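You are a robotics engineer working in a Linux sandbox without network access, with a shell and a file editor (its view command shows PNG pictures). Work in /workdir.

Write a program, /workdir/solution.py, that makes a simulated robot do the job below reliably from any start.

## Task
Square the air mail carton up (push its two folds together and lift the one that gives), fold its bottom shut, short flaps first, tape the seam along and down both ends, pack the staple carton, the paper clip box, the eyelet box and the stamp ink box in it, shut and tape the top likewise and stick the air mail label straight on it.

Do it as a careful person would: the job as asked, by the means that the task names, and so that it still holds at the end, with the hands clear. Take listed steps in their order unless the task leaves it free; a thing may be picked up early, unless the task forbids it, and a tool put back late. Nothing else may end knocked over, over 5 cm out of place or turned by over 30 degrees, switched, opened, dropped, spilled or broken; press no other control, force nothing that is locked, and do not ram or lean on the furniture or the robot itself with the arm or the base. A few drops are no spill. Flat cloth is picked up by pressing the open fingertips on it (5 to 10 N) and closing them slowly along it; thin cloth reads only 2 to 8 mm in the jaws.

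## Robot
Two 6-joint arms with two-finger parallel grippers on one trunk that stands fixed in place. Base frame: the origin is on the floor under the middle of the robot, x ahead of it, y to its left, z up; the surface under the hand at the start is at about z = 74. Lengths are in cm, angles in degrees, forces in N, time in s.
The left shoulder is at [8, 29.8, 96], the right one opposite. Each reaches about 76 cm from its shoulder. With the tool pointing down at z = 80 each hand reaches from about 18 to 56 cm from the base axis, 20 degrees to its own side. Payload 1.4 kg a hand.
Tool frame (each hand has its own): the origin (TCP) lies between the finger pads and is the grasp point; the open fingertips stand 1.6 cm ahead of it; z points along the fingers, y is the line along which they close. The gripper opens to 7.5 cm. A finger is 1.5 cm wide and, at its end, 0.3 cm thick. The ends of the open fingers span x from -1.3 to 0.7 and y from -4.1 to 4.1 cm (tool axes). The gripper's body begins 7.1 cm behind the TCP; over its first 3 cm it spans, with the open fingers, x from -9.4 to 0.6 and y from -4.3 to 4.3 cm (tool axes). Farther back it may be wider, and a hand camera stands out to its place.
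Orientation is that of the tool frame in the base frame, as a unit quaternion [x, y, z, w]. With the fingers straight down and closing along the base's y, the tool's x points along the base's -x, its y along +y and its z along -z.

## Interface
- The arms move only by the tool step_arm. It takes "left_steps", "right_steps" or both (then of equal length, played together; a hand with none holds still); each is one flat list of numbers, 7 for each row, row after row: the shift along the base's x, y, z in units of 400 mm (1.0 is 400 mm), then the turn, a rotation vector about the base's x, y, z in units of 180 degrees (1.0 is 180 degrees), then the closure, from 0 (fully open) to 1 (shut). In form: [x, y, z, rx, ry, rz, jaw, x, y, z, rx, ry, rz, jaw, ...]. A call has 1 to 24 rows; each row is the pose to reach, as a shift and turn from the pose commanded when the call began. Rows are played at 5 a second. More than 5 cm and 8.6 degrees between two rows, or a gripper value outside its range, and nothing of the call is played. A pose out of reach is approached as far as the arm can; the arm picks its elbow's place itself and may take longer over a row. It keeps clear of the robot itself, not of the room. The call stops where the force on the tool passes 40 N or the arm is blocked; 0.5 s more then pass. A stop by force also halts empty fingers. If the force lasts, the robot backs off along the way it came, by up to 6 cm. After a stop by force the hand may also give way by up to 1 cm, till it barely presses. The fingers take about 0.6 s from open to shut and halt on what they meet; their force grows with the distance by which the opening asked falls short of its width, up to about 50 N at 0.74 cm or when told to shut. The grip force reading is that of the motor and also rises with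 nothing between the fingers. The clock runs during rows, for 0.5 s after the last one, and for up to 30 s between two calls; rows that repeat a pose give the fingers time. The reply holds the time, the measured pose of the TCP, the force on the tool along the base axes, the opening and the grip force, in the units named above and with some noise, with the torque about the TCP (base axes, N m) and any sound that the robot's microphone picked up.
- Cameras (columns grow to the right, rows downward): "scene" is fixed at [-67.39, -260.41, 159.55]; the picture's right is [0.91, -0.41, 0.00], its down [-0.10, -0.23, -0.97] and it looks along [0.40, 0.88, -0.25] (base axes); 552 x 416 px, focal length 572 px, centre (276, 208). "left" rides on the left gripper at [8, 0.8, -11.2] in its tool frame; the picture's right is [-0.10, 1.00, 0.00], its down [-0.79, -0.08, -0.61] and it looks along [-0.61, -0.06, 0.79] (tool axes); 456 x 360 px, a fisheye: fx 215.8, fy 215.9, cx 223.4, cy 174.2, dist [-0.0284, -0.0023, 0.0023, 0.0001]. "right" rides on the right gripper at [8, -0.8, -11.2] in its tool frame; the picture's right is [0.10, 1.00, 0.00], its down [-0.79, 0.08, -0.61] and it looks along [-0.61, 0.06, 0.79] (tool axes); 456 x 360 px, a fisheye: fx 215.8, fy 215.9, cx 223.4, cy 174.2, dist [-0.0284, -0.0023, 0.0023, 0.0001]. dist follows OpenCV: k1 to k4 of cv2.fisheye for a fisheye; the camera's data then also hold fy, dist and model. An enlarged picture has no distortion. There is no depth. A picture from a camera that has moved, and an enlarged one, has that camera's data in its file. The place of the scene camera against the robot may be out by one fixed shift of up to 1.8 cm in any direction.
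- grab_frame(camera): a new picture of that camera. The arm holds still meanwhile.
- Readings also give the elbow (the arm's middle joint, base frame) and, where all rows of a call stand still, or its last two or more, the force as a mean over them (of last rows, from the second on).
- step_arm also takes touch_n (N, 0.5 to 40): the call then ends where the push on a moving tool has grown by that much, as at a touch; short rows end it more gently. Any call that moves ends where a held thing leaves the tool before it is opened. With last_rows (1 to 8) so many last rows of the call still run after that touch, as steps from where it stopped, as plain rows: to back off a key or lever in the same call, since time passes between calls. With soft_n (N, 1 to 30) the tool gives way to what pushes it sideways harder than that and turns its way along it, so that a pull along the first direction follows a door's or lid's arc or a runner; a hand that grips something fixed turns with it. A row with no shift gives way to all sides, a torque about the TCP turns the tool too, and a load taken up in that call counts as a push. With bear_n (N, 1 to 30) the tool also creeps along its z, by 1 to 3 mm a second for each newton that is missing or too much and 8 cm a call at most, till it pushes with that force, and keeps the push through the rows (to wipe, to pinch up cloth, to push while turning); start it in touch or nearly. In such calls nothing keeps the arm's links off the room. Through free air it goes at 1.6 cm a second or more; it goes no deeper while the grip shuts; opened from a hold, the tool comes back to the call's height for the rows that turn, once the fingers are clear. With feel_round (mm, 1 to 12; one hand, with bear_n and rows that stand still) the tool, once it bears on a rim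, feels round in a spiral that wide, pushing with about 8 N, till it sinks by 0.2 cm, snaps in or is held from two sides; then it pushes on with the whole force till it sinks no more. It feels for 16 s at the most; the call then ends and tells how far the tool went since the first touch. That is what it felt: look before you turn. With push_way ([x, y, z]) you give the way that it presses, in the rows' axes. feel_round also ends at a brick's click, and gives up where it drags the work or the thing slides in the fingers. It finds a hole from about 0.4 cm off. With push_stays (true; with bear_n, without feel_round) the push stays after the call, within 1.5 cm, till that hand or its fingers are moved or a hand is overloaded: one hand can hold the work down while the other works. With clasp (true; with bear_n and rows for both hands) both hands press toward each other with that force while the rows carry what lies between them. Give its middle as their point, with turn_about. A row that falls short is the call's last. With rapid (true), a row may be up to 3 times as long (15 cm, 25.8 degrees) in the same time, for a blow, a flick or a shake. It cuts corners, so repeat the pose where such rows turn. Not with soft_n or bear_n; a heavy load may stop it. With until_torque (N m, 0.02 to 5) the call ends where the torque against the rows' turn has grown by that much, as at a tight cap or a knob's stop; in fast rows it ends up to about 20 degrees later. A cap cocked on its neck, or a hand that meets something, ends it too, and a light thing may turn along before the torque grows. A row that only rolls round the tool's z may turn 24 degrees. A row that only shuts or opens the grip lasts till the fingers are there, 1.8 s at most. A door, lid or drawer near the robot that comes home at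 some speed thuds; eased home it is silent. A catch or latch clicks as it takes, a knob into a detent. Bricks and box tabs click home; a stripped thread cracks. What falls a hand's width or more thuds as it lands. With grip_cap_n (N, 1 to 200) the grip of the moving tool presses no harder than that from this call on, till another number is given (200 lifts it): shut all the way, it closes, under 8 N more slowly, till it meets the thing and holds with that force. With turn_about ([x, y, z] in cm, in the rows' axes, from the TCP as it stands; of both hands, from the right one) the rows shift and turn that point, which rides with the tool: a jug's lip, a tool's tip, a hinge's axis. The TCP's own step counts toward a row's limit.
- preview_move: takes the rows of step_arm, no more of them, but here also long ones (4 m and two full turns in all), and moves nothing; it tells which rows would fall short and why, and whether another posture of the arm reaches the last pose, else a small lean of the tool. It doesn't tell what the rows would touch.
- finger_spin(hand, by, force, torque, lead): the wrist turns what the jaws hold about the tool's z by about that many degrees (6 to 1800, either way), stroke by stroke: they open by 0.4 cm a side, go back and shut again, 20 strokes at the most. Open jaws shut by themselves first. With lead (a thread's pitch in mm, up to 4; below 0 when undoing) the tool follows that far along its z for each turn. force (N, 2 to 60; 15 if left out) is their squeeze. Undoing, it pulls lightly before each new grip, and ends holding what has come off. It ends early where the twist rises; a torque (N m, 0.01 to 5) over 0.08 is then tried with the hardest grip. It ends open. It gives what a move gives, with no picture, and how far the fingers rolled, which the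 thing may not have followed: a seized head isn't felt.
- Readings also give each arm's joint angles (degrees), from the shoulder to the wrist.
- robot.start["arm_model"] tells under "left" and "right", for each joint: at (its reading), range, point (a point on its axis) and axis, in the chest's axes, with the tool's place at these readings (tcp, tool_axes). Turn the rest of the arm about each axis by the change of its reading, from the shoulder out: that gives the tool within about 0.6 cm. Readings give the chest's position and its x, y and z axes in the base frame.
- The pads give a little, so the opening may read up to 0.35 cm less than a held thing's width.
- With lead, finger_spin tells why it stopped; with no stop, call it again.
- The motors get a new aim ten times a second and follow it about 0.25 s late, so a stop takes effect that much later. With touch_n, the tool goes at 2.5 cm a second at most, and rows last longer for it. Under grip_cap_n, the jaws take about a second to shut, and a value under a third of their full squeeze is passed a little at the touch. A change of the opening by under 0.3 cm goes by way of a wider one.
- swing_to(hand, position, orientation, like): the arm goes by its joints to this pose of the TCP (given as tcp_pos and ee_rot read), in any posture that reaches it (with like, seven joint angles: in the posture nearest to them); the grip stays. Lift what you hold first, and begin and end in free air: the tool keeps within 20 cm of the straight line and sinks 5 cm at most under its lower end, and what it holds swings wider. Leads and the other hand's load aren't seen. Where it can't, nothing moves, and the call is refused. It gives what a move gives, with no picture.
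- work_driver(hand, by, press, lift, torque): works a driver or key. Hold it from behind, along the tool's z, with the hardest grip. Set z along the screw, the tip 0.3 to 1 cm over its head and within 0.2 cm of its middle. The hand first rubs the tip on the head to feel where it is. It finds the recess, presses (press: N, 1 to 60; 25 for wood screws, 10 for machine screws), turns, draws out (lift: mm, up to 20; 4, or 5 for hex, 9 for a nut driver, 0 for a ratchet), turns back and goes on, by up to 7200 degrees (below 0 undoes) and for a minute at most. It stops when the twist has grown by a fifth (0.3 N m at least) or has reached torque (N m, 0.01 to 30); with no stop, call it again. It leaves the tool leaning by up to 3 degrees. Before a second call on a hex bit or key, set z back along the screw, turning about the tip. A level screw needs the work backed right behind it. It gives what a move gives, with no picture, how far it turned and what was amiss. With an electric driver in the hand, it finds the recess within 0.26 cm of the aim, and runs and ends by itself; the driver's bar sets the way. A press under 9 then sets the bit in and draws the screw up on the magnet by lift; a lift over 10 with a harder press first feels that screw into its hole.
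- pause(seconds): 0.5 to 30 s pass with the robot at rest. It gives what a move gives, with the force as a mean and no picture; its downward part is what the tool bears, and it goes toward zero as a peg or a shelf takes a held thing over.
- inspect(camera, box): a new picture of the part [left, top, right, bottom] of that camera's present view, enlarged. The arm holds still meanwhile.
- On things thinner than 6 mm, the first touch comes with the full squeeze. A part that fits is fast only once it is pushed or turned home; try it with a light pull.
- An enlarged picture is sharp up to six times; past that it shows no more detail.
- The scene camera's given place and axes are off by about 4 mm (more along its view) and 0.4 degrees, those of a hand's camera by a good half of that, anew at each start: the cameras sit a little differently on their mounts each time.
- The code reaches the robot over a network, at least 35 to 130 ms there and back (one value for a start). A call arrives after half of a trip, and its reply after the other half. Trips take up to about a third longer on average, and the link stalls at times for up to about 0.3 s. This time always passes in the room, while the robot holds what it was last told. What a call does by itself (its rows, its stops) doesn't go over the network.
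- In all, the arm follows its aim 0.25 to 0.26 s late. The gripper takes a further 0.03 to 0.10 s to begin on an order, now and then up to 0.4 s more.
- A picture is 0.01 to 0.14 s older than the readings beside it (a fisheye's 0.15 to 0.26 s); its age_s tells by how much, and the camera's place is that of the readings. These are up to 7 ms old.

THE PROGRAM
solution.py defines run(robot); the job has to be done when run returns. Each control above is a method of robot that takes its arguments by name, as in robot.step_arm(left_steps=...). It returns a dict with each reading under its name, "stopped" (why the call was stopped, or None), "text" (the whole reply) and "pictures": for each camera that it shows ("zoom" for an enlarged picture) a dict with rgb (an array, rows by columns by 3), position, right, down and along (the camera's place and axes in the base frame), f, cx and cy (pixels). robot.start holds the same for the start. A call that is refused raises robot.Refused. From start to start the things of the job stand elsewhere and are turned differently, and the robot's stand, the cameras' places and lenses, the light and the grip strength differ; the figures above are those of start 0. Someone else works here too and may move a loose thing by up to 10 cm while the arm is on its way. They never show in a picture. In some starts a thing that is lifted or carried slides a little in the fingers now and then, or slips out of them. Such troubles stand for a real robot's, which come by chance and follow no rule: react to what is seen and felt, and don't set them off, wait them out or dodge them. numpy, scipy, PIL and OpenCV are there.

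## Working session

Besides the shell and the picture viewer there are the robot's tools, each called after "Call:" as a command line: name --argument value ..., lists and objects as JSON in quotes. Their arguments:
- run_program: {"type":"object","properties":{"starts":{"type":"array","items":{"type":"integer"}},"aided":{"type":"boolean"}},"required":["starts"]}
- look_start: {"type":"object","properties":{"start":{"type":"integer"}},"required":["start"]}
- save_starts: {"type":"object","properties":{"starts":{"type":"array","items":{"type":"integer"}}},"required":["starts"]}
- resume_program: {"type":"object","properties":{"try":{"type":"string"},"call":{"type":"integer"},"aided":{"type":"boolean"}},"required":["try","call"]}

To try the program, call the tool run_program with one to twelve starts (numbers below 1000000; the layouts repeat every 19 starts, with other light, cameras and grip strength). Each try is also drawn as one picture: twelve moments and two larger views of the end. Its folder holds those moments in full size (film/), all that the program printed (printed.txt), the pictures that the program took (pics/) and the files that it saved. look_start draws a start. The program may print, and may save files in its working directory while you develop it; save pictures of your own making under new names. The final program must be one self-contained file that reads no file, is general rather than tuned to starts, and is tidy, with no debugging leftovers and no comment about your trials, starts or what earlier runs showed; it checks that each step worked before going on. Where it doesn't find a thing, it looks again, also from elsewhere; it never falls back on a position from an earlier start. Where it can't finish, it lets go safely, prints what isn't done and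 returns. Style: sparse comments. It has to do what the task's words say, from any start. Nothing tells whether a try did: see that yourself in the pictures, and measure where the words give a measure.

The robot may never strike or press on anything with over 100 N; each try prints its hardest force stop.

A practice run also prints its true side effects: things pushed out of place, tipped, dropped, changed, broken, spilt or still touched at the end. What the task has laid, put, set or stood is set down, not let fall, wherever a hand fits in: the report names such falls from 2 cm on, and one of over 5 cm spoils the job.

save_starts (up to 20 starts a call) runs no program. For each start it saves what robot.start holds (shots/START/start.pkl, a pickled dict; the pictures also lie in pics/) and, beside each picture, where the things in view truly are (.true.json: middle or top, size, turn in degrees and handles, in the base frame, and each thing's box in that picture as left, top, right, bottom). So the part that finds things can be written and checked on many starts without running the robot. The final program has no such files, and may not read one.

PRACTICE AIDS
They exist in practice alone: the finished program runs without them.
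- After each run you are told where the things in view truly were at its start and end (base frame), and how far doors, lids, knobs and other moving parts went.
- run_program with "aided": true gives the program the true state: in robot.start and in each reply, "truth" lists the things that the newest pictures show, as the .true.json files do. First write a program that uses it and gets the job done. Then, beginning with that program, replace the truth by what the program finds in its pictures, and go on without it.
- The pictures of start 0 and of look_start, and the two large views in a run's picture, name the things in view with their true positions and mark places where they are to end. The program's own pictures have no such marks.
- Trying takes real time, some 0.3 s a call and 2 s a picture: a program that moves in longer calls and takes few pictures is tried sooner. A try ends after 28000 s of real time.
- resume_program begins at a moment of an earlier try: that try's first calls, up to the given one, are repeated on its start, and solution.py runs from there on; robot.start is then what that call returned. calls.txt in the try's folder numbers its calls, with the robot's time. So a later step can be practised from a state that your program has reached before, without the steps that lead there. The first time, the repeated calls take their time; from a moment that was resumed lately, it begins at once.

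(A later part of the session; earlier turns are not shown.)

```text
truly, at the start (base frame, cm): air mail carton middle [35.6, 4.3, 74.2], turned -68.0 degrees; staple carton middle [43.1, 22.0, 75.5], turned 89.0 degrees; air mail carton inside top [31.5, 2.6, 81.3], turned -68.0 degrees; paper clip box middle [59.3, 27.5, 75.2], turned 130.0 degrees; eyelet box middle [54.3, 8.4, 75.4], turned 60.0 degrees; stamp ink box middle [58.7, 41.1, 75.7], turned -176.0 degrees; air mail label middle [49.0, -52.1, 81.5], turned -125.0 degrees; air mail carton left top flap middle [41.9, 10.6, 74.8], turned to 0.0 degrees (shut 90.0, open 0.0); air mail carton left wall middle [34.3, 7.5, 74.8], turned to 2.0 degrees (shut 90.0, open 0.0); air mail carton front top flap middle [43.6, 7.5, 74.2], turned to 0.0 degrees (shut 90.0, open 0.0); air mail carton back bottom flap middle [32.8, -11.9, 75.1], turned to 0.0 degrees (shut 90.0, open 0.0); air mail carton right bottom flap middle [34.5, -15.0, 74.4], turned to -0.0 degrees (shut 90.0, open 0.0); air mail carton front bottom flap middle [27.6, 1.1, 74.2], turned to 0.0 degrees (shut 90.0, open 0.0); air mail carton left bottom flap middle [26.7, 4.5, 74.8], turned to 0.0 degrees (shut 90.0, open 0.0); air mail carton back wall middle [40.8, -8.7, 75.1], turned to 178.0 degrees (shut 90.0, open 0.0); air mail carton right wall middle [42.2, -12.0, 74.4], turned to 2.0 degrees (shut 90.0, open 0.0)
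truly, at the end (base frame, cm): air mail carton middle [49.9, -0.8, 79.2], turned -112.0 degrees; air mail label middle [45.2, 0.3, 84.5], turned -22.0 degrees; blue tape gun middle [48.7, -38.2, 76.9], turned -5.0 degrees; air mail carton left top flap middle [46.0, 8.2, 83.8], turned to 91.3 degrees (shut 90.0, open 0.0); air mail carton right wall middle [39.1, -8.2, 79.2], turned to 87.3 degrees (shut 90.0, open 0.0); label feeder middle [51.1, -53.6, 77.7], turned -125.0 degrees; air mail carton left wall middle [47.2, 11.5, 79.2], turned to 87.3 degrees (shut 90.0, open 0.0); air mail carton right top flap middle [40.3, -4.9, 83.9], turned to 90.4 degrees (shut 90.0, open 0.0); air mail carton back top flap middle [39.7, 2.7, 84.3], turned to 89.9 degrees (shut 90.0, open 0.0); air mail carton back wall middle [36.4, 4.1, 79.2], turned to 92.7 degrees (shut 90.0, open 0.0); air mail carton right bottom flap middle [40.3, -4.9, 74.5], turned to 89.7 degrees (shut 90.0, open 0.0); air mail carton front top flap middle [46.6, 0.6, 84.3], turned to 90.3 degrees (shut 90.0, open 0.0); air mail carton back bottom flap middle [39.7, 2.7, 74.2], turned to 90.0 degrees (shut 90.0, open 0.0)
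truly, parts that move: air mail carton left top flap turns from 90 (shut) to 0 (open) degrees: 0 at the start, 0 to 151.7 on the way, 91.3 at the end; air mail carton left wall turns from 90 (shut) to 0 (open) degrees: 2 at the start, 2 to 135 on the way, 87.3 at the end; air mail carton front top flap turns from 90 (shut) to 0 (open) degrees: 0 at the start, -8.8 to 90.4 on the way, 90.3 at the end; air mail carton back bottom flap turns from 90 (shut) to 0 (open) degrees: 0 at the start, 0 to 90.4 on the way, 90 at the end; air mail carton right bottom flap turns from 90 (shut) to 0 (open) degrees: -0 at the start, -0 to 152.9 on the way, 89.7 at the end; air mail carton front bottom flap turns from 90 (shut) to 0 (open) degrees: 0 at the start, 0 to 90.4 on the way, 90 at the end; air mail carton left bottom flap turns from 90 (shut) to 0 (open) degrees: 0 at the start, 0 to 148.8 on the way, 89.7 at the end; air mail carton back wall turns from 90 (shut) to 0 (open) degrees: 178 at the start, 45 to 178 on the way, 92.7 at the end

start 171: the program ran to its end; ended at 960 s after 522 calls; force stops 0; side effects: none; picture: runs/058_start171/film.png
truly, at the start (base frame, cm): air mail carton middle [40.4, 1.4, 74.2], turned -58.0 degrees; staple carton middle [49.0, 23.6, 75.5], turned -156.0 degrees; air mail carton inside top [36.6, -1.0, 81.3], turned -58.0 degrees; paper clip box middle [36.1, 44.4, 75.2], turned -136.0 degrees; eyelet box middle [49.4, 41.7, 75.4], turned 97.0 degrees; stamp ink box middle [58.1, 33.5, 75.7], turned -85.0 degrees; air mail label middle [56.2, -54.6, 81.5], turned -69.0 degrees; air mail carton front bottom flap middle [33.1, -3.2, 74.2], turned to 0.0 degrees (shut 90.0, open 0.0); air mail carton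 left bottom flap middle [31.6, 0.0, 74.8], turned to 0.0 degrees (shut 90.0, open 0.0); air mail carton back bottom flap middle [40.5, -15.0, 75.1], turned to 0.0 degrees (shut 90.0, open 0.0); air mail carton left wall middle [38.6, 4.4, 74.8], turned to 2.0 degrees (shut 90.0, open 0.0); air mail carton right bottom flap middle [42.7, -17.8, 74.4], turned to -0.0 degrees (shut 90.0, open 0.0); air mail carton back wall middle [47.8, -10.5, 75.1], turned to 178.0 degrees (shut 90.0, open 0.0); air mail carton right wall middle [49.7, -13.5, 74.4], turned to 2.0 degrees (shut 90.0, open 0.0); air mail carton left top flap middle [45.6, 8.7, 74.8], turned to 0.0 degrees (shut 90.0, open 0.0); air mail carton front top flap middle [47.8, 5.9, 74.2], turned to 0.0 degrees (shut 90.0, open 0.0)
truly, at the end (base frame, cm): air mail carton middle [50.1, 0.6, 79.2], turned -102.0 degrees; air mail label middle [45.8, 1.0, 84.5], turned -11.0 degrees; blue tape gun middle [50.4, -36.0, 76.9], turned 1.0 degrees; air mail carton left top flap middle [44.7, 8.8, 83.8], turned to 92.2 degrees (shut 90.0, open 0.0); air mail carton left wall middle [45.3, 12.3, 79.2], turned to 87.3 degrees (shut 90.0, open 0.0); air mail carton right wall middle [40.8, -8.6, 79.2], turned to 87.3 degrees (shut 90.0, open 0.0); air mail carton right top flap middle [41.4, -5.1, 83.9], turned to 90.0 degrees (shut 90.0, open 0.0); air mail carton back top flap middle [39.5, 2.3, 84.3], turned to 89.9 degrees (shut 90.0, open 0.0); air mail carton back wall middle [36.0, 3.0, 79.2], turned to 92.7 degrees (shut 90.0, open 0.0); label feeder middle [58.6, -53.7, 77.7], turned -69.0 degrees; air mail carton front top flap middle [46.6, 1.4, 84.3], turned to 90.3 degrees (shut 90.0, open 0.0); air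 mail carton back bottom flap middle [39.5, 2.3, 74.2], turned to 90.0 degrees (shut 90.0, open 0.0)
truly, parts that move: air mail carton front bottom flap turns from 90 (shut) to 0 (open) degrees: 0 at the start, 0 to 90.4 on the way, 90 at the end; air mail carton left bottom flap turns from 90 (shut) to 0 (open) degrees: 0 at the start, 0 to 152.4 on the way, 89.7 at the end; air mail carton back bottom flap turns from 90 (shut) to 0 (open) degrees: 0 at the start, 0 to 90.4 on the way, 90 at the end; air mail carton left wall turns from 90 (shut) to 0 (open) degrees: 2 at the start, 2 to 135 on the way, 87.3 at the end; air mail carton right bottom flap turns from 90 (shut) to 0 (open) degrees: -0 at the start, -0 to 150.2 on the way, 89.7 at the end; air mail carton back wall turns from 90 (shut) to 0 (open) degrees: 178 at the start, 45 to 178 on the way, 92.7 at the end; air mail carton right wall turns from 90 (shut) to 0 (open) degrees: 2 at the start, 2 to 135 on the way, 87.3 at the end; air mail carton left top flap turns from 90 (shut) to 0 (open) degrees: 0 at the start, 0 to 153 on the way, 92.2 at the end

start 172: the program ran to its end; ended at 913 s after 486 calls; force stops 0; side effects: none; picture: runs/058_start172/film.png
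truly, at the start (base frame, cm): staple carton middle [22.6, 43.0, 75.5], turned -120.0 degrees; air mail carton inside top [20.6, 15.3, 81.3], turned -92.0 degrees; paper clip box middle [33.1, 40.1, 75.2], turned 62.0 degrees; eyelet box middle [50.4, 22.4, 75.4], turned -125.0 degrees; stamp ink box middle [46.8, 35.6, 75.7], turned -136.0 degrees; air mail label middle [43.5, -40.0, 81.5], turned -90.0 degrees; air mail carton back wall middle [24.7, 1.2, 75.1], turned to 178.0 degrees (shut 90.0, open 0.0); air mail carton back top flap middle [33.3, 0.9, 75.1], turned to 0.0 degrees (shut 90.0, open 0.0); air mail carton back bottom flap middle [16.0, 1.4, 75.1], turned to 0.0 degrees (shut 90.0, open 0.0); air mail carton left wall middle [25.2, 18.7, 74.8], turned to 2.0 degrees (shut 90.0, open 0.0); air mail carton left bottom flap middle [17.0, 18.9, 74.8], turned to 0.0 degrees (shut 90.0, open 0.0); air mail carton left top flap middle [33.4, 18.4, 74.8], turned to 0.0 degrees (shut 90.0, open 0.0); air mail carton front top flap middle [33.7, 14.9, 74.2], turned to 0.0 degrees (shut 90.0, open 0.0); air mail carton front bottom flap middle [16.5, 15.4, 74.2], turned to 0.0 degrees (shut 90.0, open 0.0); blue tape gun middle [29.9, -26.6, 76.9], turned 10.0 degrees; leaflet middle [67.9, 7.0, 87.3], turned -90.0 degrees
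truly, at the end (base frame, cm): air mail carton middle [50.4, 0.6, 79.2], turned -102.0 degrees; air mail label middle [46.6, 1.6, 84.5], turned -13.0 degrees; blue tape gun middle [29.5, -26.6, 76.9], turned 10.0 degrees; label feeder middle [46.1, -40.0, 77.7], turned -90.0 degrees; air mail carton left top flap middle [45.0, 8.7, 83.9], turned to 91.0 degrees (shut 90.0, open 0.0); air mail carton left wall middle [45.6, 12.2, 79.2], turned to 87.3 degrees (shut 90.0, open 0.0); air mail carton right wall middle [41.0, -8.6, 79.2], turned to 87.3 degrees (shut 90.0, open 0.0); air mail carton right top flap middle [41.6, -5.1, 83.9], turned to 89.9 degrees (shut 90.0, open 0.0); air mail carton back top flap middle [39.7, 2.2, 84.3], turned to 90.1 degrees (shut 90.0, open 0.0); air mail carton back wall middle [36.2, 3.0, 79.2], turned to 92.7 degrees (shut 90.0, open 0.0); air mail carton front top flap middle [46.9, 1.3, 84.3], turned to 90.3 degrees (shut 90.0, open 0.0)
truly, parts that move: air mail carton back wall turns from 90 (shut) to 0 (open) degrees: 178 at the start, 45 to 178 on the way, 92.7 at the end; air mail carton back top flap turns from 90 (shut) to 0 (open) degrees: 0 at the start, -11.8 to 90.4 on the way, 90.1 at the end; air mail carton back bottom flap turns from 90 (shut) to 0 (open) degrees: 0 at the start, 0 to 90.4 on the way, 90 at the end; air mail carton left wall turns from 90 (shut) to 0 (open) degrees: 2 at the start, 2 to 135 on the way, 87.3 at the end; air mail carton left bottom flap turns from 90 (shut) to 0 (open) degrees: 0 at the start, 0 to 152.6 on the way, 89.7 at the end; air mail carton left top flap turns from 90 (shut) to 0 (open) degrees: 0 at the start, 0 to 151.2 on the way, 91 at the end; air mail carton front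 top flap turns from 90 (shut) to 0 (open) degrees: 0 at the start, -9.5 to 90.4 on the way, 90.3 at the end; air mail carton front bottom flap turns from 90 (shut) to 0 (open) degrees: 0 at the start, 0 to 90.4 on the way, 90 at the end

start 173: the program ran to its end; ended at 910 s after 489 calls; force stops 0; side effects: none; picture: runs/058_start173/film.png
truly, at the start (base frame, cm): air mail carton middle [46.5, 9.7, 74.2], turned -44.0 degrees; staple carton middle [38.7, 27.3, 75.5], turned 158.0 degrees; air mail carton inside top [43.3, 6.5, 81.3], turned -44.0 degrees; paper clip box middle [44.6, 41.4, 75.2], turned 88.0 degrees; eyelet box middle [53.0, 29.4, 75.4], turned -172.0 degrees; stamp ink box middle [67.6, 33.5, 75.7], turned 0.0 degrees; air mail label middle [49.5, -43.1, 81.5], turned -82.0 degrees; air mail carton left bottom flap middle [38.2, 6.2, 74.8], turned to 0.0 degrees (shut 90.0, open 0.0); air mail carton front bottom flap middle [40.4, 3.5, 74.2], turned to 0.0 degrees (shut 90.0, open 0.0); air mail carton left wall middle [43.9, 12.1, 74.8], turned to 2.0 degrees (shut 90.0, open 0.0); air mail carton back bottom flap middle [50.4, -6.3, 75.1], turned to 0.0 degrees (shut 90.0, open 0.0); air mail carton left top flap middle [49.7, 18.0, 74.8], turned to 0.0 degrees (shut 90.0, open 0.0); air mail carton right bottom flap middle [53.2, -8.5, 74.4], turned to -0.0 degrees (shut 90.0, open 0.0); air mail carton front top flap middle [52.5, 15.8, 74.2], turned to 0.0 degrees (shut 90.0, open 0.0); air mail carton back wall middle [56.4, -0.1, 75.1], turned to 178.0 degrees (shut 90.0, open 0.0); blue tape gun middle [53.4, -24.6, 76.9], turned 11.0 degrees
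truly, at the end (base frame, cm): air mail carton middle [50.4, 0.5, 79.2], turned -102.0 degrees; air mail label middle [45.8, 1.2, 84.5], turned -12.0 degrees; label feeder middle [52.0, -42.8, 77.7], turned -82.0 degrees; air mail carton left top flap middle [45.0, 8.7, 83.8], turned to 91.8 degrees (shut 90.0, open 0.0); air mail carton left wall middle [45.6, 12.2, 79.2], turned to 87.3 degrees (shut 90.0, open 0.0); air mail carton right wall middle [41.1, -8.7, 79.2], turned to 87.3 degrees (shut 90.0, open 0.0); air mail carton right top flap middle [41.7, -5.2, 83.9], turned to 90.0 degrees (shut 90.0, open 0.0); blue tape gun middle [53.5, -24.4, 76.9], turned 11.0 degrees; air mail carton back top flap middle [39.7, 2.2, 84.3], turned to 90.0 degrees (shut 90.0, open 0.0); air mail carton back wall middle [36.3, 3.0, 79.2], turned to 92.7 degrees (shut 90.0, open 0.0); air mail carton front top flap middle [46.9, 1.3, 84.3], turned to 90.3 degrees (shut 90.0, open 0.0); air mail carton right bottom flap middle [41.7, -5.2, 74.5], turned to 89.7 degrees (shut 90.0, open 0.0); air mail carton back bottom flap middle [39.7, 2.2, 74.2], turned to 89.9 degrees (shut 90.0, open 0.0)
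truly, parts that move: air mail carton left bottom flap turns from 90 (shut) to 0 (open) degrees: 0 at the start, 0 to 152.2 on the way, 89.7 at the end; air mail carton front bottom flap turns from 90 (shut) to 0 (open) degrees: 0 at the start, 0 to 90.4 on the way, 89.9 at the end; air mail carton left wall turns from 90 (shut) to 0 (open) degrees: 2 at the start, 2 to 135 on the way, 87.3 at the end; air mail carton back bottom flap turns from 90 (shut) to 0 (open) degrees: 0 at the start, 0 to 90.4 on the way, 89.9 at the end; air mail carton left top flap turns from 90 (shut) to 0 (open) degrees: 0 at the start, -0.2 to 152.4 on the way, 91.8 at the end; air mail carton right bottom flap turns from 90 (shut) to 0 (open) degrees: -0 at the start, -0 to 150.7 on the way, 89.7 at the end; air mail carton front top flap turns from 90 (shut) to 0 (open) degrees: 0 at the start, -8 to 90.4 on the way, 90.3 at the end; air mail carton back wall turns from 90 (shut) to 0 (open) degrees: 178 at the start, 45 to 178 on the way, 92.7 at the end

start 174: the program ran to its end; ended at 902 s after 496 calls; force stops 0; side effects: none; picture: runs/058_start174/film.png
truly, at the start (base frame, cm): staple carton middle [55.9, 44.6, 75.5], turned -71.0 degrees; air mail carton inside top [51.3, 5.8, 81.3], turned -138.0 degrees; paper clip box middle [34.8, 41.2, 75.2], turned -31.0 degrees; eyelet box middle [31.6, 26.9, 75.4], turned 94.0 degrees; stamp ink box middle [63.4, 28.2, 75.7], turned -180.0 degrees; air mail label middle [58.5, -50.0, 81.5], turned -90.0 degrees; air mail carton right bottom flap middle [35.7, -3.0, 74.4], turned to -0.0 degrees (shut 90.0, open 0.0); air mail carton right wall middle [41.2, -9.2, 74.4], turned to 2.0 degrees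 (shut 90.0, open 0.0); air mail carton back bottom flap middle [38.1, -0.4, 75.1], turned to 0.0 degrees (shut 90.0, open 0.0); air mail carton back wall middle [43.8, -6.9, 75.1], turned to 178.0 degrees (shut 90.0, open 0.0); air mail carton right top flap middle [46.7, -15.3, 74.4], turned to -0.0 degrees (shut 90.0, open 0.0); air mail carton back top flap middle [49.6, -13.3, 75.1], turned to 0.0 degrees (shut 90.0, open 0.0); air mail carton front bottom flap middle [48.5, 8.9, 74.2], turned to 0.0 degrees (shut 90.0, open 0.0); air mail carton left bottom flap middle [51.4, 10.9, 74.8], turned to 0.0 degrees (shut 90.0, open 0.0); blue tape gun middle [44.9, -36.6, 76.9], turned 10.0 degrees; air mail carton left wall middle [56.9, 4.8, 74.8], turned to 2.0 degrees (shut 90.0, open 0.0)
truly, at the end (base frame, cm): air mail carton middle [49.9, 0.6, 79.3], turned -102.0 degrees; air mail label middle [44.8, 1.1, 84.5], turned -11.0 degrees; blue tape gun middle [45.3, -37.2, 76.9], turned 9.0 degrees; air mail carton left top flap middle [44.4, 8.7, 83.8], turned to 91.6 degrees (shut 90.0, open 0.0); air mail carton left wall middle [45.0, 12.2, 79.2], turned to 87.2 degrees (shut 90.0, open 0.0); air mail carton right wall middle [40.6, -8.7, 79.2], turned to 87.2 degrees (shut 90.0, open 0.0); air mail carton right top flap middle [41.2, -5.2, 83.9], turned to 90.0 degrees (shut 90.0, open 0.0); air mail carton back top flap middle [39.2, 2.2, 84.3], turned to 89.9 degrees (shut 90.0, open 0.0); air mail carton back wall middle [35.7, 2.9, 79.2], turned to 92.8 degrees (shut 90.0, open 0.0); air mail carton front top flap middle [46.4, 1.3, 84.3], turned to 90.3 degrees (shut 90.0, open 0.0); label feeder middle [61.1, -50.0, 77.7], turned -90.0 degrees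; air mail carton back bottom flap middle [39.2, 2.1, 74.2], turned to 89.9 degrees (shut 90.0, open 0.0)
truly, parts that move: air mail carton right bottom flap turns from 90 (shut) to 0 (open) degrees: -0 at the start, -0 to 152.2 on the way, 89.7 at the end; air mail carton right wall turns from 90 (shut) to 0 (open) degrees: 2 at the start, 2 to 135 on the way, 87.2 at the end; air mail carton back bottom flap turns from 90 (shut) to 0 (open) degrees: 0 at the start, 0 to 90.4 on the way, 89.9 at the end; air mail carton back wall turns from 90 (shut) to 0 (open) degrees: 178 at the start, 45 to 178 on the way, 92.8 at the end; air mail carton right top flap turns from 90 (shut) to 0 (open) degrees: -0 at the start, -2.9 to 149 on the way, 90 at the end; air mail carton back top flap turns from 90 (shut) to 0 (open) degrees: 0 at the start, -9.1 to 90.4 on the way, 89.9 at the end; air mail carton front bottom flap turns from 90 (shut) to 0 (open) degrees: 0 at the start, 0 to 90.5 on the way, 89.9 at the end; air mail carton left bottom flap turns from 90 (shut) to 0 (open) degrees: 0 at the start, 0 to 156.4 on the way, 89.7 at the end

start 175: the program ran to its end; ended at 840 s after 452 calls; force stops 0; side effects: none; picture: runs/058_start175/film.png
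truly, at the start (base frame, cm): staple carton middle [28.8, 49.4, 75.5], turned -51.0 degrees; air mail carton inside top [35.5, 17.0, 81.3], turned -90.0 degrees; paper clip box middle [38.0, 52.9, 75.2], turned 113.0 degrees; eyelet box middle [51.8, 34.5, 75.4], turned 41.0 degrees; stamp ink box middle [52.1, 46.6, 75.7], turned -137.0 degrees; air mail label middle [53.5, -35.0, 81.5], turned -90.0 degrees; air mail carton back bottom flap middle [31.4, 3.0, 75.1], turned to 0.0 degrees (shut 90.0, open 0.0); air mail carton right bottom flap middle [31.8, -0.5, 74.4], turned to -0.0 degrees (shut 90.0, open 0.0); air mail carton back wall middle [40.0, 3.0, 75.1], turned to 178.0 degrees (shut 90.0, open 0.0); air mail carton front bottom flap middle [31.4, 17.0, 74.2], turned to 0.0 degrees (shut 90.0, open 0.0); air mail carton right wall middle [40.0, -0.5, 74.4], turned to 2.0 degrees (shut 90.0, open 0.0); air mail carton left bottom flap middle [31.8, 20.5, 74.8], turned to 0.0 degrees (shut 90.0, open 0.0); air mail carton left wall middle [40.0, 20.5, 74.8], turned to 2.0 degrees (shut 90.0, open 0.0); air mail carton back top flap middle [48.6, 3.0, 75.1], turned to 0.0 degrees (shut 90.0, open 0.0); air mail carton front top flap middle [48.6, 17.0, 74.2], turned to 0.0 degrees (shut 90.0, open 0.0); air mail carton left top flap middle [48.2, 20.5, 74.8], turned to 0.0 degrees (shut 90.0, open 0.0)
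truly, at the end (base frame, cm): air mail carton middle [50.1, 2.8, 79.2], turned -103.0 degrees; air mail label middle [45.4, 3.2, 84.5], turned -13.0 degrees; blue tape gun middle [40.0, -21.5, 76.9], turned 10.0 degrees; air mail carton left top flap middle [44.7, 10.9, 83.9], turned to 90.4 degrees (shut 90.0, open 0.0); air mail carton left wall middle [45.3, 14.5, 79.2], turned to 87.2 degrees (shut 90.0, open 0.0); label feeder middle [56.1, -35.0, 77.7], turned -90.0 degrees; air mail carton back top flap middle [39.4, 4.5, 84.3], turned to 89.9 degrees (shut 90.0, open 0.0); air mail carton back wall middle [35.9, 5.3, 79.2], turned to 92.8 degrees (shut 90.0, open 0.0); air mail carton right wall middle [40.6, -6.4, 79.2], turned to 87.2 degrees (shut 90.0, open 0.0); air mail carton right top flap middle [41.3, -2.9, 83.8], turned to 91.4 degrees (shut 90.0, open 0.0); air mail carton front top flap middle [46.6, 3.6, 84.3], turned to 90.3 degrees (shut 90.0, open 0.0); air mail carton back bottom flap middle [39.4, 4.5, 74.2], turned to 90.0 degrees (shut 90.0, open 0.0); air mail carton right bottom flap middle [41.3, -2.9, 74.5], turned to 89.7 degrees (shut 90.0, open 0.0); air mail carton front bottom flap middle [46.6, 3.6, 74.2], turned to 90.0 degrees (shut 90.0, open 0.0)
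truly, parts that move: air mail carton back bottom flap turns from 90 (shut) to 0 (open) degrees: 0 at the start, 0 to 90.4 on the way, 90 at the end; air mail carton right bottom flap turns from 90 (shut) to 0 (open) degrees: -0 at the start, -0 to 152.4 on the way, 89.7 at the end; air mail carton back wall turns from 90 (shut) to 0 (open) degrees: 178 at the start, 45 to 178 on the way, 92.8 at the end; air mail carton front bottom flap turns from 90 (shut) to 0 (open) degrees: 0 at the start, 0 to 90.4 on the way, 90 at the end; air mail carton right wall turns from 90 (shut) to 0 (open) degrees: 2 at the start, 2 to 135 on the way, 87.2 at the end; air mail carton left bottom flap turns from 90 (shut) to 0 (open) degrees: 0 at the start, 0 to 153.1 on the way, 89.7 at the end; air mail carton left wall turns from 90 (shut) to 0 (open) degrees: 2 at the start, 2 to 135 on the way, 87.2 at the end; air mail carton back top flap turns from 90 (shut) to 0 (open) degrees: 0 at the start, -11.3 to 90.4 on the way, 89.9 at the end
```

```bash
cd /workdir; for d in runs/058_*; do echo "$d $(grep -E 'FAILED|FINISHED|Error' $d/log.txt | tr '\n' ' ') stops=$(grep -c STOP $d/log.txt) thud=$(grep -c thud $d/log.txt) unsure=$(grep -c UNSURE $d/log.txt)"; done; tail -30 runs/058_start168/log.txt | cut -c1-220
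```

```text
runs/058_start164 FINISHED  stops=0 thud=0 unsure=0
runs/058_start165 FINISHED  stops=0 thud=0 unsure=0
runs/058_start166 FINISHED  stops=0 thud=0 unsure=0
runs/058_start167 FINISHED  stops=0 thud=0 unsure=0
runs/058_start168 FAILED Failed('the hands are held up on their way')  stops=1 thud=1 unsure=0
runs/058_start169 FINISHED  stops=0 thud=0 unsure=0
runs/058_start170 FINISHED  stops=0 thud=0 unsure=0
runs/058_start171 FINISHED  stops=2 thud=0 unsure=0
runs/058_start172 FINISHED  stops=1 thud=1 unsure=1
runs/058_start173 FINISHED  stops=0 thud=0 unsure=0
runs/058_start174 FINISHED  stops=1 thud=0 unsure=0
runs/058_start175 FINISHED  stops=0 thud=0 unsure=0
==== 7 pack the boxes
[239] ~pack_box:3 | r (29.5 -31.8 99.5) e(-0.1 -0.1 -0.1) F(1 0 0) w0.0  lb=90 lw=87
[240] ~take_box:5 | l (39.6 41.8 82.4) e(0.0 0.1 0.1) F(-2 -1 -0) w7.3  lb=90 lw=87 rb=90
[241] SEE staple carton (37.5 41.1 74.0) hd 19  0.32/18 0.27/15 0.40/21 0.35/19 0.24/13 0.51/25 0.33/16 0.52/25 ERR(-0.3 0.5 -0.0)(0.0 0.0 0.0)
[242] take_up:4 | l (39.6 41.9 78.0) e(-0.2 0.1 0.2) F(1 0 -1) w7.3  lb=90 lw=87 rb=90
[243] take_up:4 | l (39.5 41.9 75.4) e(-0.2 0.1 0.1) F(-0 -0 0) w7.3  bb=90 lb=90 lw=87 rb=90
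[244] take_up:5 | l (39.5 42.0 75.2) e(-0.2 0.1 -0.1) F(0 -0 1) w4.5  bb=90 lb=90 lw=87 rb=90
[246] take_up:9 | l (39.5 41.9 81.9) e(-0.2 0.1 -0.4) F(0 0 -2) w4.5  lb=90 lw=87 rb=90
   [247] STOP stopped in row 12 (left hand): the held thing left the tool; the commanded pose is now the measured one
   [247] heard: thud
[248] ~put_in:15 | l (34.3 33.9 99.4) e(0.0 0.0 0.0) F(1 0 0) w0.0  lb=90 lw=87
[249] ~put_in:15 | l (42.3 2.2 95.9) e(-0.0 0.1 0.3) F(-1 2 -0) w0.0  bb=90 fb=90 lw=87
[251] SEE carton (42.2 2.3 79.3) hd 88  0.88/198 shape(87 82 93 84 93 1 -0 -0 -0) ERR(0.1 0.1 0.0)(0.0 0.1 0.0)(-0 -8 3 -6 3 1 -1 -1 -2)
[252] let_go:3 | l (42.4 2.1 95.6) e(0.1 -0.1 0.1) F(-0 1 -0) w0.0  bb=90 fb=90 lw=87
[253] let_go:4 | l (42.4 2.1 95.6) e(0.1 -0.1 0.0) F(-1 0 0) w5.1  bb=90 fb=90 lw=87
INSIDE staple carton False ('(34.7 11.4 1.0)', -176.0, 0) (2.3, 1.2)
[255] ~put_in:30 | l (42.3 4.0 96.7) e(0.0 0.0 0.1) F(-1 3 -2) w0.0  bb=90 lb=90 lw=87
[257] regain:6 | l (42.3 4.0 96.3) e(0.1 -0.0 -0.2) F(-2 2 -2) w0.0  bb=90 lb=90 lw=87
INSIDE staple carton False ('(34.7 11.4 1.0)', -176.0, 0) (2.3, 1.2)
[259] ~spy_seek:3 | l (29.7 31.6 99.5) e(0.1 -0.1 -0.0) F(1 0 1) w0.0 | r (29.5 -31.7 99.4) e(-0.2 -0.0 -0.1) F(-1 1 -0) w0.0  lb=90 lw=87
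[261] regain:6 | r (29.6 -31.7 99.6) e(0.0 -0.0 0.1) F(-0 1 -1) w0.0  lb=90 lw=87
[263] SEE staple carton (31.8 37.5 74.0) hd 6 seek2 0.57/27 0.22/10 0.22/10 0.20/9 0.22/10 0.19/8 0.26/11 0.21/9 ERR(-0.4 0.4 -0.0)(0.0 0.0 2.1)
[264] ~pack_box:3 | r (29.6 -31.7 99.6) e(0.0 -0.0 0.1) F(-1 0 -1) w0.0  lb=90 lw=87
   [265] left hand out of reach, approached as far as the arm can: row 10 (row 10: the arm would meet the robot's body; short by 1.8 cm and 7.0 degrees)
[266] ~drag_box:12 | l (31.6 39.4 83.6) e(0.0 0.0 0.0) F(1 -0 0) w2.5  bb=90 lb=90 lw=87
   [267] left hand out of reach, approached as far as the arm can: row 15 (row 15: the arm would meet the robot's body; short by 1.9 cm and 5.0 degrees)
[268] ~drag_box:12 | l (31.0 40.4 83.6) e(0.0 0.0 0.0) F(1 0 0) w2.5  lb=90 lw=87 rb=90
   [269] left hand out of reach, approached as far as the arm can: row 5 (row 5: the arm would meet the robot's body; short by 2.5 cm and 0.0 degrees)
[270] ~drag_box:12 | l (30.5 40.2 85.0) e(0.0 0.0 0.0) F(-0 -0 1) w2.5  lb=90 lw=87 rb=90
FAILED Failed('the hands are held up on their way')
```

```bash
cd /workdir && for s in 171 172 174; do echo "== $s"; grep -B2 -A4 -E "STOP|UNSURE" runs/058_start$s/log.txt | cut -c1-190; done; grep -h "^\[.*out of reach\|   \[.*out of reach" runs/05[578]_*/log.txt | sed 's/.*(row [0-9]*: //' | cut -c1-40 | sort | uniq -c | sort -rn | head
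```

```text
== 171
[61] take_up:5 | l (58.1 34.3 76.1) e(-0.1 0.2 -0.1) F(-1 -0 0) w3.5  
[63] take_up:9 | l (58.2 34.2 83.0) e(0.1 0.1 -0.2) F(-0 -1 -1) w3.5  
   [64] STOP stopped in row 3 (left hand): the held thing left the tool; the commanded pose is now the measured one
[65] ~set_down:4 | l (57.2 34.0 83.9) e(0.0 0.0 0.0) F(-1 -0 0) w0.0  
[67] ~set_down:4 | l (29.0 33.2 83.0) e(0.0 0.2 -0.2) F(-0 -0 0) w0.0  
[68] let_go:3 | l (28.9 33.2 82.8) e(-0.1 0.2 -0.4) F(0 -0 1) w0.0  
[69] let_go:4 | l (28.8 33.2 82.7) e(-0.2 0.2 -0.5) F(-0 -0 0) w6.2  
--
[322] take_up:4 | l (29.9 33.2 75.7) e(-0.0 -0.0 -0.0) F(0 -1 1) w6.2  bb=90 lb=90 lw=87
[323] take_up:5 | l (29.7 33.2 75.5) e(-0.2 0.0 -0.2) F(0 -0 1) w3.3  bb=90 lb=90 lw=87
   [325] STOP stopped in row 4 (left hand): the held thing left the tool; the commanded pose is now the measured one
[326] take_up:9 | l (29.8 33.2 82.8) e(0.0 0.0 0.0) F(-0 -0 -0) w0.0  bb=90 lb=90 lw=87
[327] let_go:3 | l (29.9 33.2 82.7) e(0.1 0.1 -0.0) F(0 0 1) w0.0  bb=90 lb=90 lw=87
[328] let_go:4 | l (30.1 33.2 82.7) e(0.2 -0.0 -0.1) F(0 -0 0) w6.2  bb=90 lb=90 lw=87
[329] take_up:16 | l (30.2 33.2 82.5) e(0.3 0.0 -0.2) F(-0 0 1) w6.2  bb=90 lb=90 lw=87
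== 172
==== 3 turn its bottom up
[84] ~turn_over:21 | l (43.7 24.0 86.6) e(-0.1 -0.0 -0.0) F(0 0 -1) w7.5 | r (42.7 -6.0 86.5) e(-0.2 -0.0 -0.1) F(0 -0 2) w7.5  lw=90
[86] SEE carton (42.7 9.0 81.4) hd 88 UNSURE 0.69/134 0.22/54 0.29/89 0.18/51 shape(90 1 0 -1 -0 -0 -1 1 -0) ERR(-0.3 -0.1 0.0)(-0.1 -0.0 -0.2)(1 1 0 -1 -0 -0 -1 1 -0)
[87] ~spy_seek:3 | l (29.5 31.7 99.5) e(-0.1 0.0 -0.0) F(0 0 -1) w0.0 | r (29.6 -31.8 99.4) e(0.0 -0.1 -0.1) F(1 0 -1) w0.0  lw=90
[89] SEE carton (42.7 9.0 81.4) hd 88 seek2 0.95/161 shape(91 1 -0 -1 -0 -0 -1 1 -1) ERR(-0.3 -0.1 0.1)(-0.2 -0.1 -0.2)(1 1 -0 -1 -0 -0 -1 1 -1)
[90] ~turn_over:21 | l (43.7 24.0 86.5) e(-0.1 -0.0 -0.1) F(1 0 1) w7.5 | r (42.9 -5.9 86.5) e(-0.1 -0.0 -0.1) F(1 -0 1) w7.5  lw=90
[91] turn_over:24 | l (43.7 20.7 84.3) e(-0.0 0.2 0.7) F(-0 8 4) w7.5 | r (42.9 -2.3 84.1) e(-0.2 0.0 0.5) F(-0 -8 1) w7.5  lw=90
--
[237] take_up:5 | l (32.8 40.9 74.7) e(-0.2 0.0 -0.1) F(0 0 1) w4.9  lb=90 lw=87
[239] take_up:9 | l (33.1 40.9 81.8) e(0.1 0.1 0.0) F(0 -0 -2) w4.9  lb=90 lw=87
   [240] STOP stopped in row 17 (left hand): the held thing left the tool; the commanded pose is now the measured one
   [240] heard: thud
[241] ~put_in:15 | l (38.2 28.5 99.4) e(0.0 0.0 0.0) F(1 -0 1) w0.0  lb=90 lw=87
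[242] ~put_in:15 | l (41.8 -4.8 95.8) e(0.2 -0.5 0.6) F(-2 2 -0) w0.0  bb=90 fb=90 rb=90
[244] SEE carton (42.3 2.2 79.3) hd 87  0.86/154 shape(88 78 93 83 93 -2 1 -1 -3) ERR(-0.2 0.0 0.0)(-0.1 0.1 -0.3)(1 -12 3 -7 3 -1 -0 -2 -5)
== 174
   [394] heard: snap
[394] roll:1 | r (28.7 17.8 97.4) e(0.2 -0.3 -0.5) F(-2 4 -5) w2.2  bt=90 fb=90 ft=90 lb=90 lt=92 lw=87 rt=90
   [395] STOP stopped in row 22 (right hand): the arm was blocked; the commanded pose is now the measured one
[397] roll:1 | r (39.6 6.7 108.1) e(-0.0 -0.0 -0.0) F(-1 0 -4) w2.2  bt=90 fb=90 ft=90 lb=90 lt=92 lw=87 rt=90
[398] roll_strip:33 | l (40.5 11.0 90.1) e(-0.5 0.2 -0.9) F(-1 -0 -1) w0.0  bt=90 fb=90 ft=90 lb=90 lt=92 lw=87 rt=90
[399] ~lay_tape:8 | l (29.8 36.3 98.2) e(-0.6 0.3 -1.3) F(1 0 -0) w0.0  bt=90 ft=90 lb=90 lt=92 lw=87 rt=90
[401] regain:6 | l (30.0 36.2 99.0) e(-0.5 0.2 -0.4) F(0 -1 -0) w0.0  bt=90 ft=90 lb=90 lt=92 lw=87 rt=90
      6 the arm would meet the robot's body; sho
```

```bash
cd /workdir && sed -n 215,282p src/z_dev.py; cat dev/r4.py; cat dev/dry.py | head -60; cat dry.sh
```

```text
def snap(at, size=50, name="s"):
    A, c = BENCH[0].arms, SCENE[0]
    d = np.array(at) - c["position"]
    z = d @ c["along"]
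    u, v, s = c["cx"] + c["f"] * (d @ c["right"]) / z, c["cy"] + c["f"] * (d @ c["down"]) / z, c["f"] * size / z / 2
    pic = A.robot.inspect(camera="scene", box=[int(max(u - s, 0)), int(max(v - .75 * s, 0)), int(min(u + s, 552)), int(min(v + .75 * s, 416))])["pictures"]["zoom"]
    cv2.imwrite("s_%03d_%s.png" % (A.robot.n, name), pic["rgb"][:, :, ::-1])


SCENE = [None]
KINDS = {"carton": CARTON, "gun": GUN, "label": LABEL, "poster": POSTER, **{n: small_box(n) for n in BOXES}}


def pack(o):
    if isinstance(o, Pose): return ("__pose__", o.p, o.R)
    if isinstance(o, Flaws): return ("__flaws__", o.hand, o.values)
    if isinstance(o, dict): return {k: ("__thing__", pack(v.pose), v.shape, k) if isinstance(v, Thing) else pack(v) for k, v in o.items()}
    if isinstance(o, (list, tuple)): return type(o)(pack(v) for v in o)
    return o


def unpack(o):
    if isinstance(o, tuple) and o and isinstance(o[0], str):
        if o[0] == "__pose__": return Pose(o[1], o[2])
        if o[0] == "__flaws__": return Flaws(o[1], o[2])
        if o[0] == "__thing__": return (FLAT_CARTON if o[3] == "carton" and o[2][0] < 20 else KINDS[o[3]]).at(unpack(o[1]), o[2])
    if isinstance(o, dict): return {k: unpack(v) for k, v in o.items()}
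    if isinstance(o, (list, tuple)): return type(o)(unpack(v) for v in o)
    return o


def checkpoint(b, k):
    skip = ("robot", "last", "arms", "room", "eyes")
    parts = [{n: v for n, v in vars(o).items() if n not in skip} for o in (b, b.arms, b.room, b.eyes)]
    pickle.dump(pack((parts, b.arms.robot.n, b.arms.robot.truth, SCENE[0], b.arms.robot.t)), open("cp_%d.pkl" % k, "wb"))
    log("CHECKPOINT", k, "call", b.arms.robot.n, "t=%.0f cpu=%.0f" % (b.arms.robot.t, time.process_time()))


def restore(spy, path):
    parts, spy.n, truth, SCENE[0], _ = unpack(pickle.load(open(path, "rb")))
    b = Bench.__new__(Bench); b.arms = Arms(spy); b.room = Room(b.arms); b.eyes = Eyes.__new__(Eyes); b.eyes.arms = b.arms
    for o, part in zip((b, b.arms, b.room, b.eyes), parts): vars(o).update(part)
    b.things = b.room.things; spy.truth = {**truth, **spy.truth}
    return b


def dev_run(robot, last=99, resume=None):
    """resume: {start: (run folder, step)}"""
    spy, first = Spy(robot), 0
    if robot.start["time_s"] > 1:
        folder, first = resume[START]
        b = restore(spy, "/workdir/runs/%s/cp_%d.pkl" % (folder, first))
    else:
        b = Bench(spy); SCENE[0] = robot.start["pictures"]["scene"]
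    BENCH[0] = b
    try:
        for k, (words, step) in list(enumerate(STEPS))[first:last + 1]:
            log("==== %d %s" % (k, words))
            step(b)
            if k == 0:
                log("near", b.near, "ends", b.left_end, b.right_end, "spot", b.spot)
                for n in b.things: report(b, n)
            if k in (5, 9, 10): snap(middle_of(b.things['carton']) + 2 * Z, 40, 'step%d' % k)
            checkpoint(b, k + 1)
        log("FINISHED")
    except Exception as e:
        log("FAILED", repr(e) if isinstance(e, Failed) else traceback.format_exc())
def mid(robot, folder, step, call):
    spy = Spy(robot); b = BENCH[0] = restore(spy, "/workdir/runs/%s/cp_%d.pkl" % (folder, step)); spy.n = call; a = b.arms
    for h in HANDS:
        a.want[h] = a.pose(h); a.trail[h] = joints(h, a.read(h))[0]; a.opening[h] = 0.0; a.push[h] = np.zeros(3)
        a.told[h] = a.flaws[h].command(a.pose(h), [a.load[h]], a.trail[h])
    for h in HANDS: a.go(h, a.want[h], hold=1); a.regain(h)
    return b
def run(robot):
    b = mid(robot, "055_start139", 7, 307)
    try:
        for n in ("staple carton", "paper clip box"): del b.things[n]
        b.seek("eyelet box")
        for n in ("eyelet box", "stamp ink box"): pack_box(b, n)
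        log("FINISHED")
    except Exception as e: log("FAILED", traceback.format_exc())
"""Geometry dry run: perfect arms, vision stubbed. Prints the tightest spots of each step.  dry.py last layouts..."""
import os,sys
os.makedirs('/tmp/dry_start%d'%os.getpid(),exist_ok=True); os.chdir('/tmp/dry_start%d'%os.getpid())
exec(open('/workdir/dev/sv.py').read()); exec(compile(open('/workdir/src/z_dev.py').read(),'z_dev','exec'))
from scipy.spatial.transform import Rotation as Ro
class Fake:
    class Refused(Exception): pass
    def __init__(s,start): s.start=start; s.s=dict(start,text='',stopped=None); s.n=0; s.t=0
    def step_arm(s,**k):
        for h in HANDS:
            if h+'_steps' in k:
                r=np.array(k[h+'_steps']).reshape(-1,7); n=len(r); assert n<=24
                s.s[h+'_gripper_width']=7.5*(1-r[-1,6]) or HELD[h]
        s.t+=n/5+.6; s.n+=1
        return dict(s.s)
    def pause(s,seconds): s.t+=seconds; s.n+=1; return dict(s.s)
HELD={'left':4.0,'right':2.0}
worst={}
SNAPS.clear()
def dry_move(self,left=None,right=None,**k):
    who=caller().split(':')[0] if not os.environ.get('LINES') else caller()
    trav='travel' in (sys._getframe(1).f_code.co_name,sys._getframe(2).f_code.co_name)
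    start=dict(self.want); why=_move(self,left,right,**k); b=BENCH[0]
    paths={h:[w[0] if isinstance(w,tuple) else w for w in (p if isinstance(p,list) else [p])] for h,p in zip(HANDS,(left,right)) if p is not None}
    if trav: paths={h:p[-1:] for h,p in paths.items()}
    obs={**b.room.fixed,**{n:t.boxes() for n,t in b.things.items() if n!='carton'},'robot':FIXTURES}
    def note(what,v,lim):
        if v<lim: worst[who,what]=min(worst.get((who,what),99),v)
    for i in range(max(map(len,paths.values()))):
        now={h:paths[h][min(i,len(paths[h])-1)] if h in paths else self.want[h] for h in HANDS}
        balls={h:b.room.balls(h,now[h]) for h in HANDS}
        note('arms',apart(*balls.values()),1.5)
        for h in paths:
            if 'carton' in b.things and not who.startswith('put_in'): note(h[0]+'-armcarton',clear_of(balls[h][6:26],b.things['carton'].boxes()),.8)
            note(h[0]+'-margin',margin(h,now[h]),float(os.environ.get('M',10)))
            for n,o in obs.items():
                if who.split(':')[0] in ('take_up','let_go','put_in','drag_box','set_down','open_flat','slide_flat') and (n=='table' or n in b.things and np.linalg.norm(b.things[n].pose@((-21,3,0) if n=='gun' else (0,0,0))-now[h].p)<6 or who.startswith('drag') and n in BOXES): continue
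                note(h[0]+'-'+n.split()[0],clear_of(balls[h][6:],np.array(o)),1.5)
    return why
Arms.move=dry_move
Arms.pose=lambda s,h: s.want[h] if hasattr(s,'want') else s.flaws[h].true(s.read(h))
Bench.see,Bench.seek=_see,_seek
class FakeFit:
    sure=True; share=1.0
def locate(thing,spread,views,*a):
    f=FakeFit(); f.thing=thing
    n=sum(len(v.outline(thing.colours,thing.boxes())[0]) for v in views)
    g=sys._getframe(1)
    while g.f_code.co_name in ('see','seek','hover','<genexpr>'): g=g.f_back
    if n<(60 if len(thing.colours)==12 else 25): worst[g.f_code.co_name,'sees']=min(worst.get((g.f_code.co_name,'sees'),999),n)
    return f
def view(s,h,held=NOTHING):
    r=s.arms.robot; r.t+=.1; r.n+=1; r.pics=getattr(r,'pics',0)+1
    v=copy.copy([w for w in V if w.hand==h][0]); tool=s.arms.want[h]; v.pose=tool@s.mounts[h]
    v.balls=np.vstack([placed(tool,hand_balls(h,round(s.arms.opening[h],1))[6:]+(0,0,0,.6)),np.vstack([arm_balls(OTHER[h],s.arms.want[OTHER[h]],s.arms.opening[OTHER[h]]),held])+(0,0,0,1)])
    return v
Eyes.view=view
holds=lambda bench,hand,width: True
sits_well=lambda *a: True
probed=lambda *a: [0]
#!/bin/bash
cd /workdir; export OMP_NUM_THREADS=1 OPENBLAS_NUM_THREADS=1
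python3 dev/dry.py $1 $(seq 0 9) > /tmp/a.txt 2>&1 & python3 dev/dry.py $1 $(seq 10 18) > /tmp/b.txt 2>&1; wait; cat /tmp/a.txt /tmp/b.txt
```

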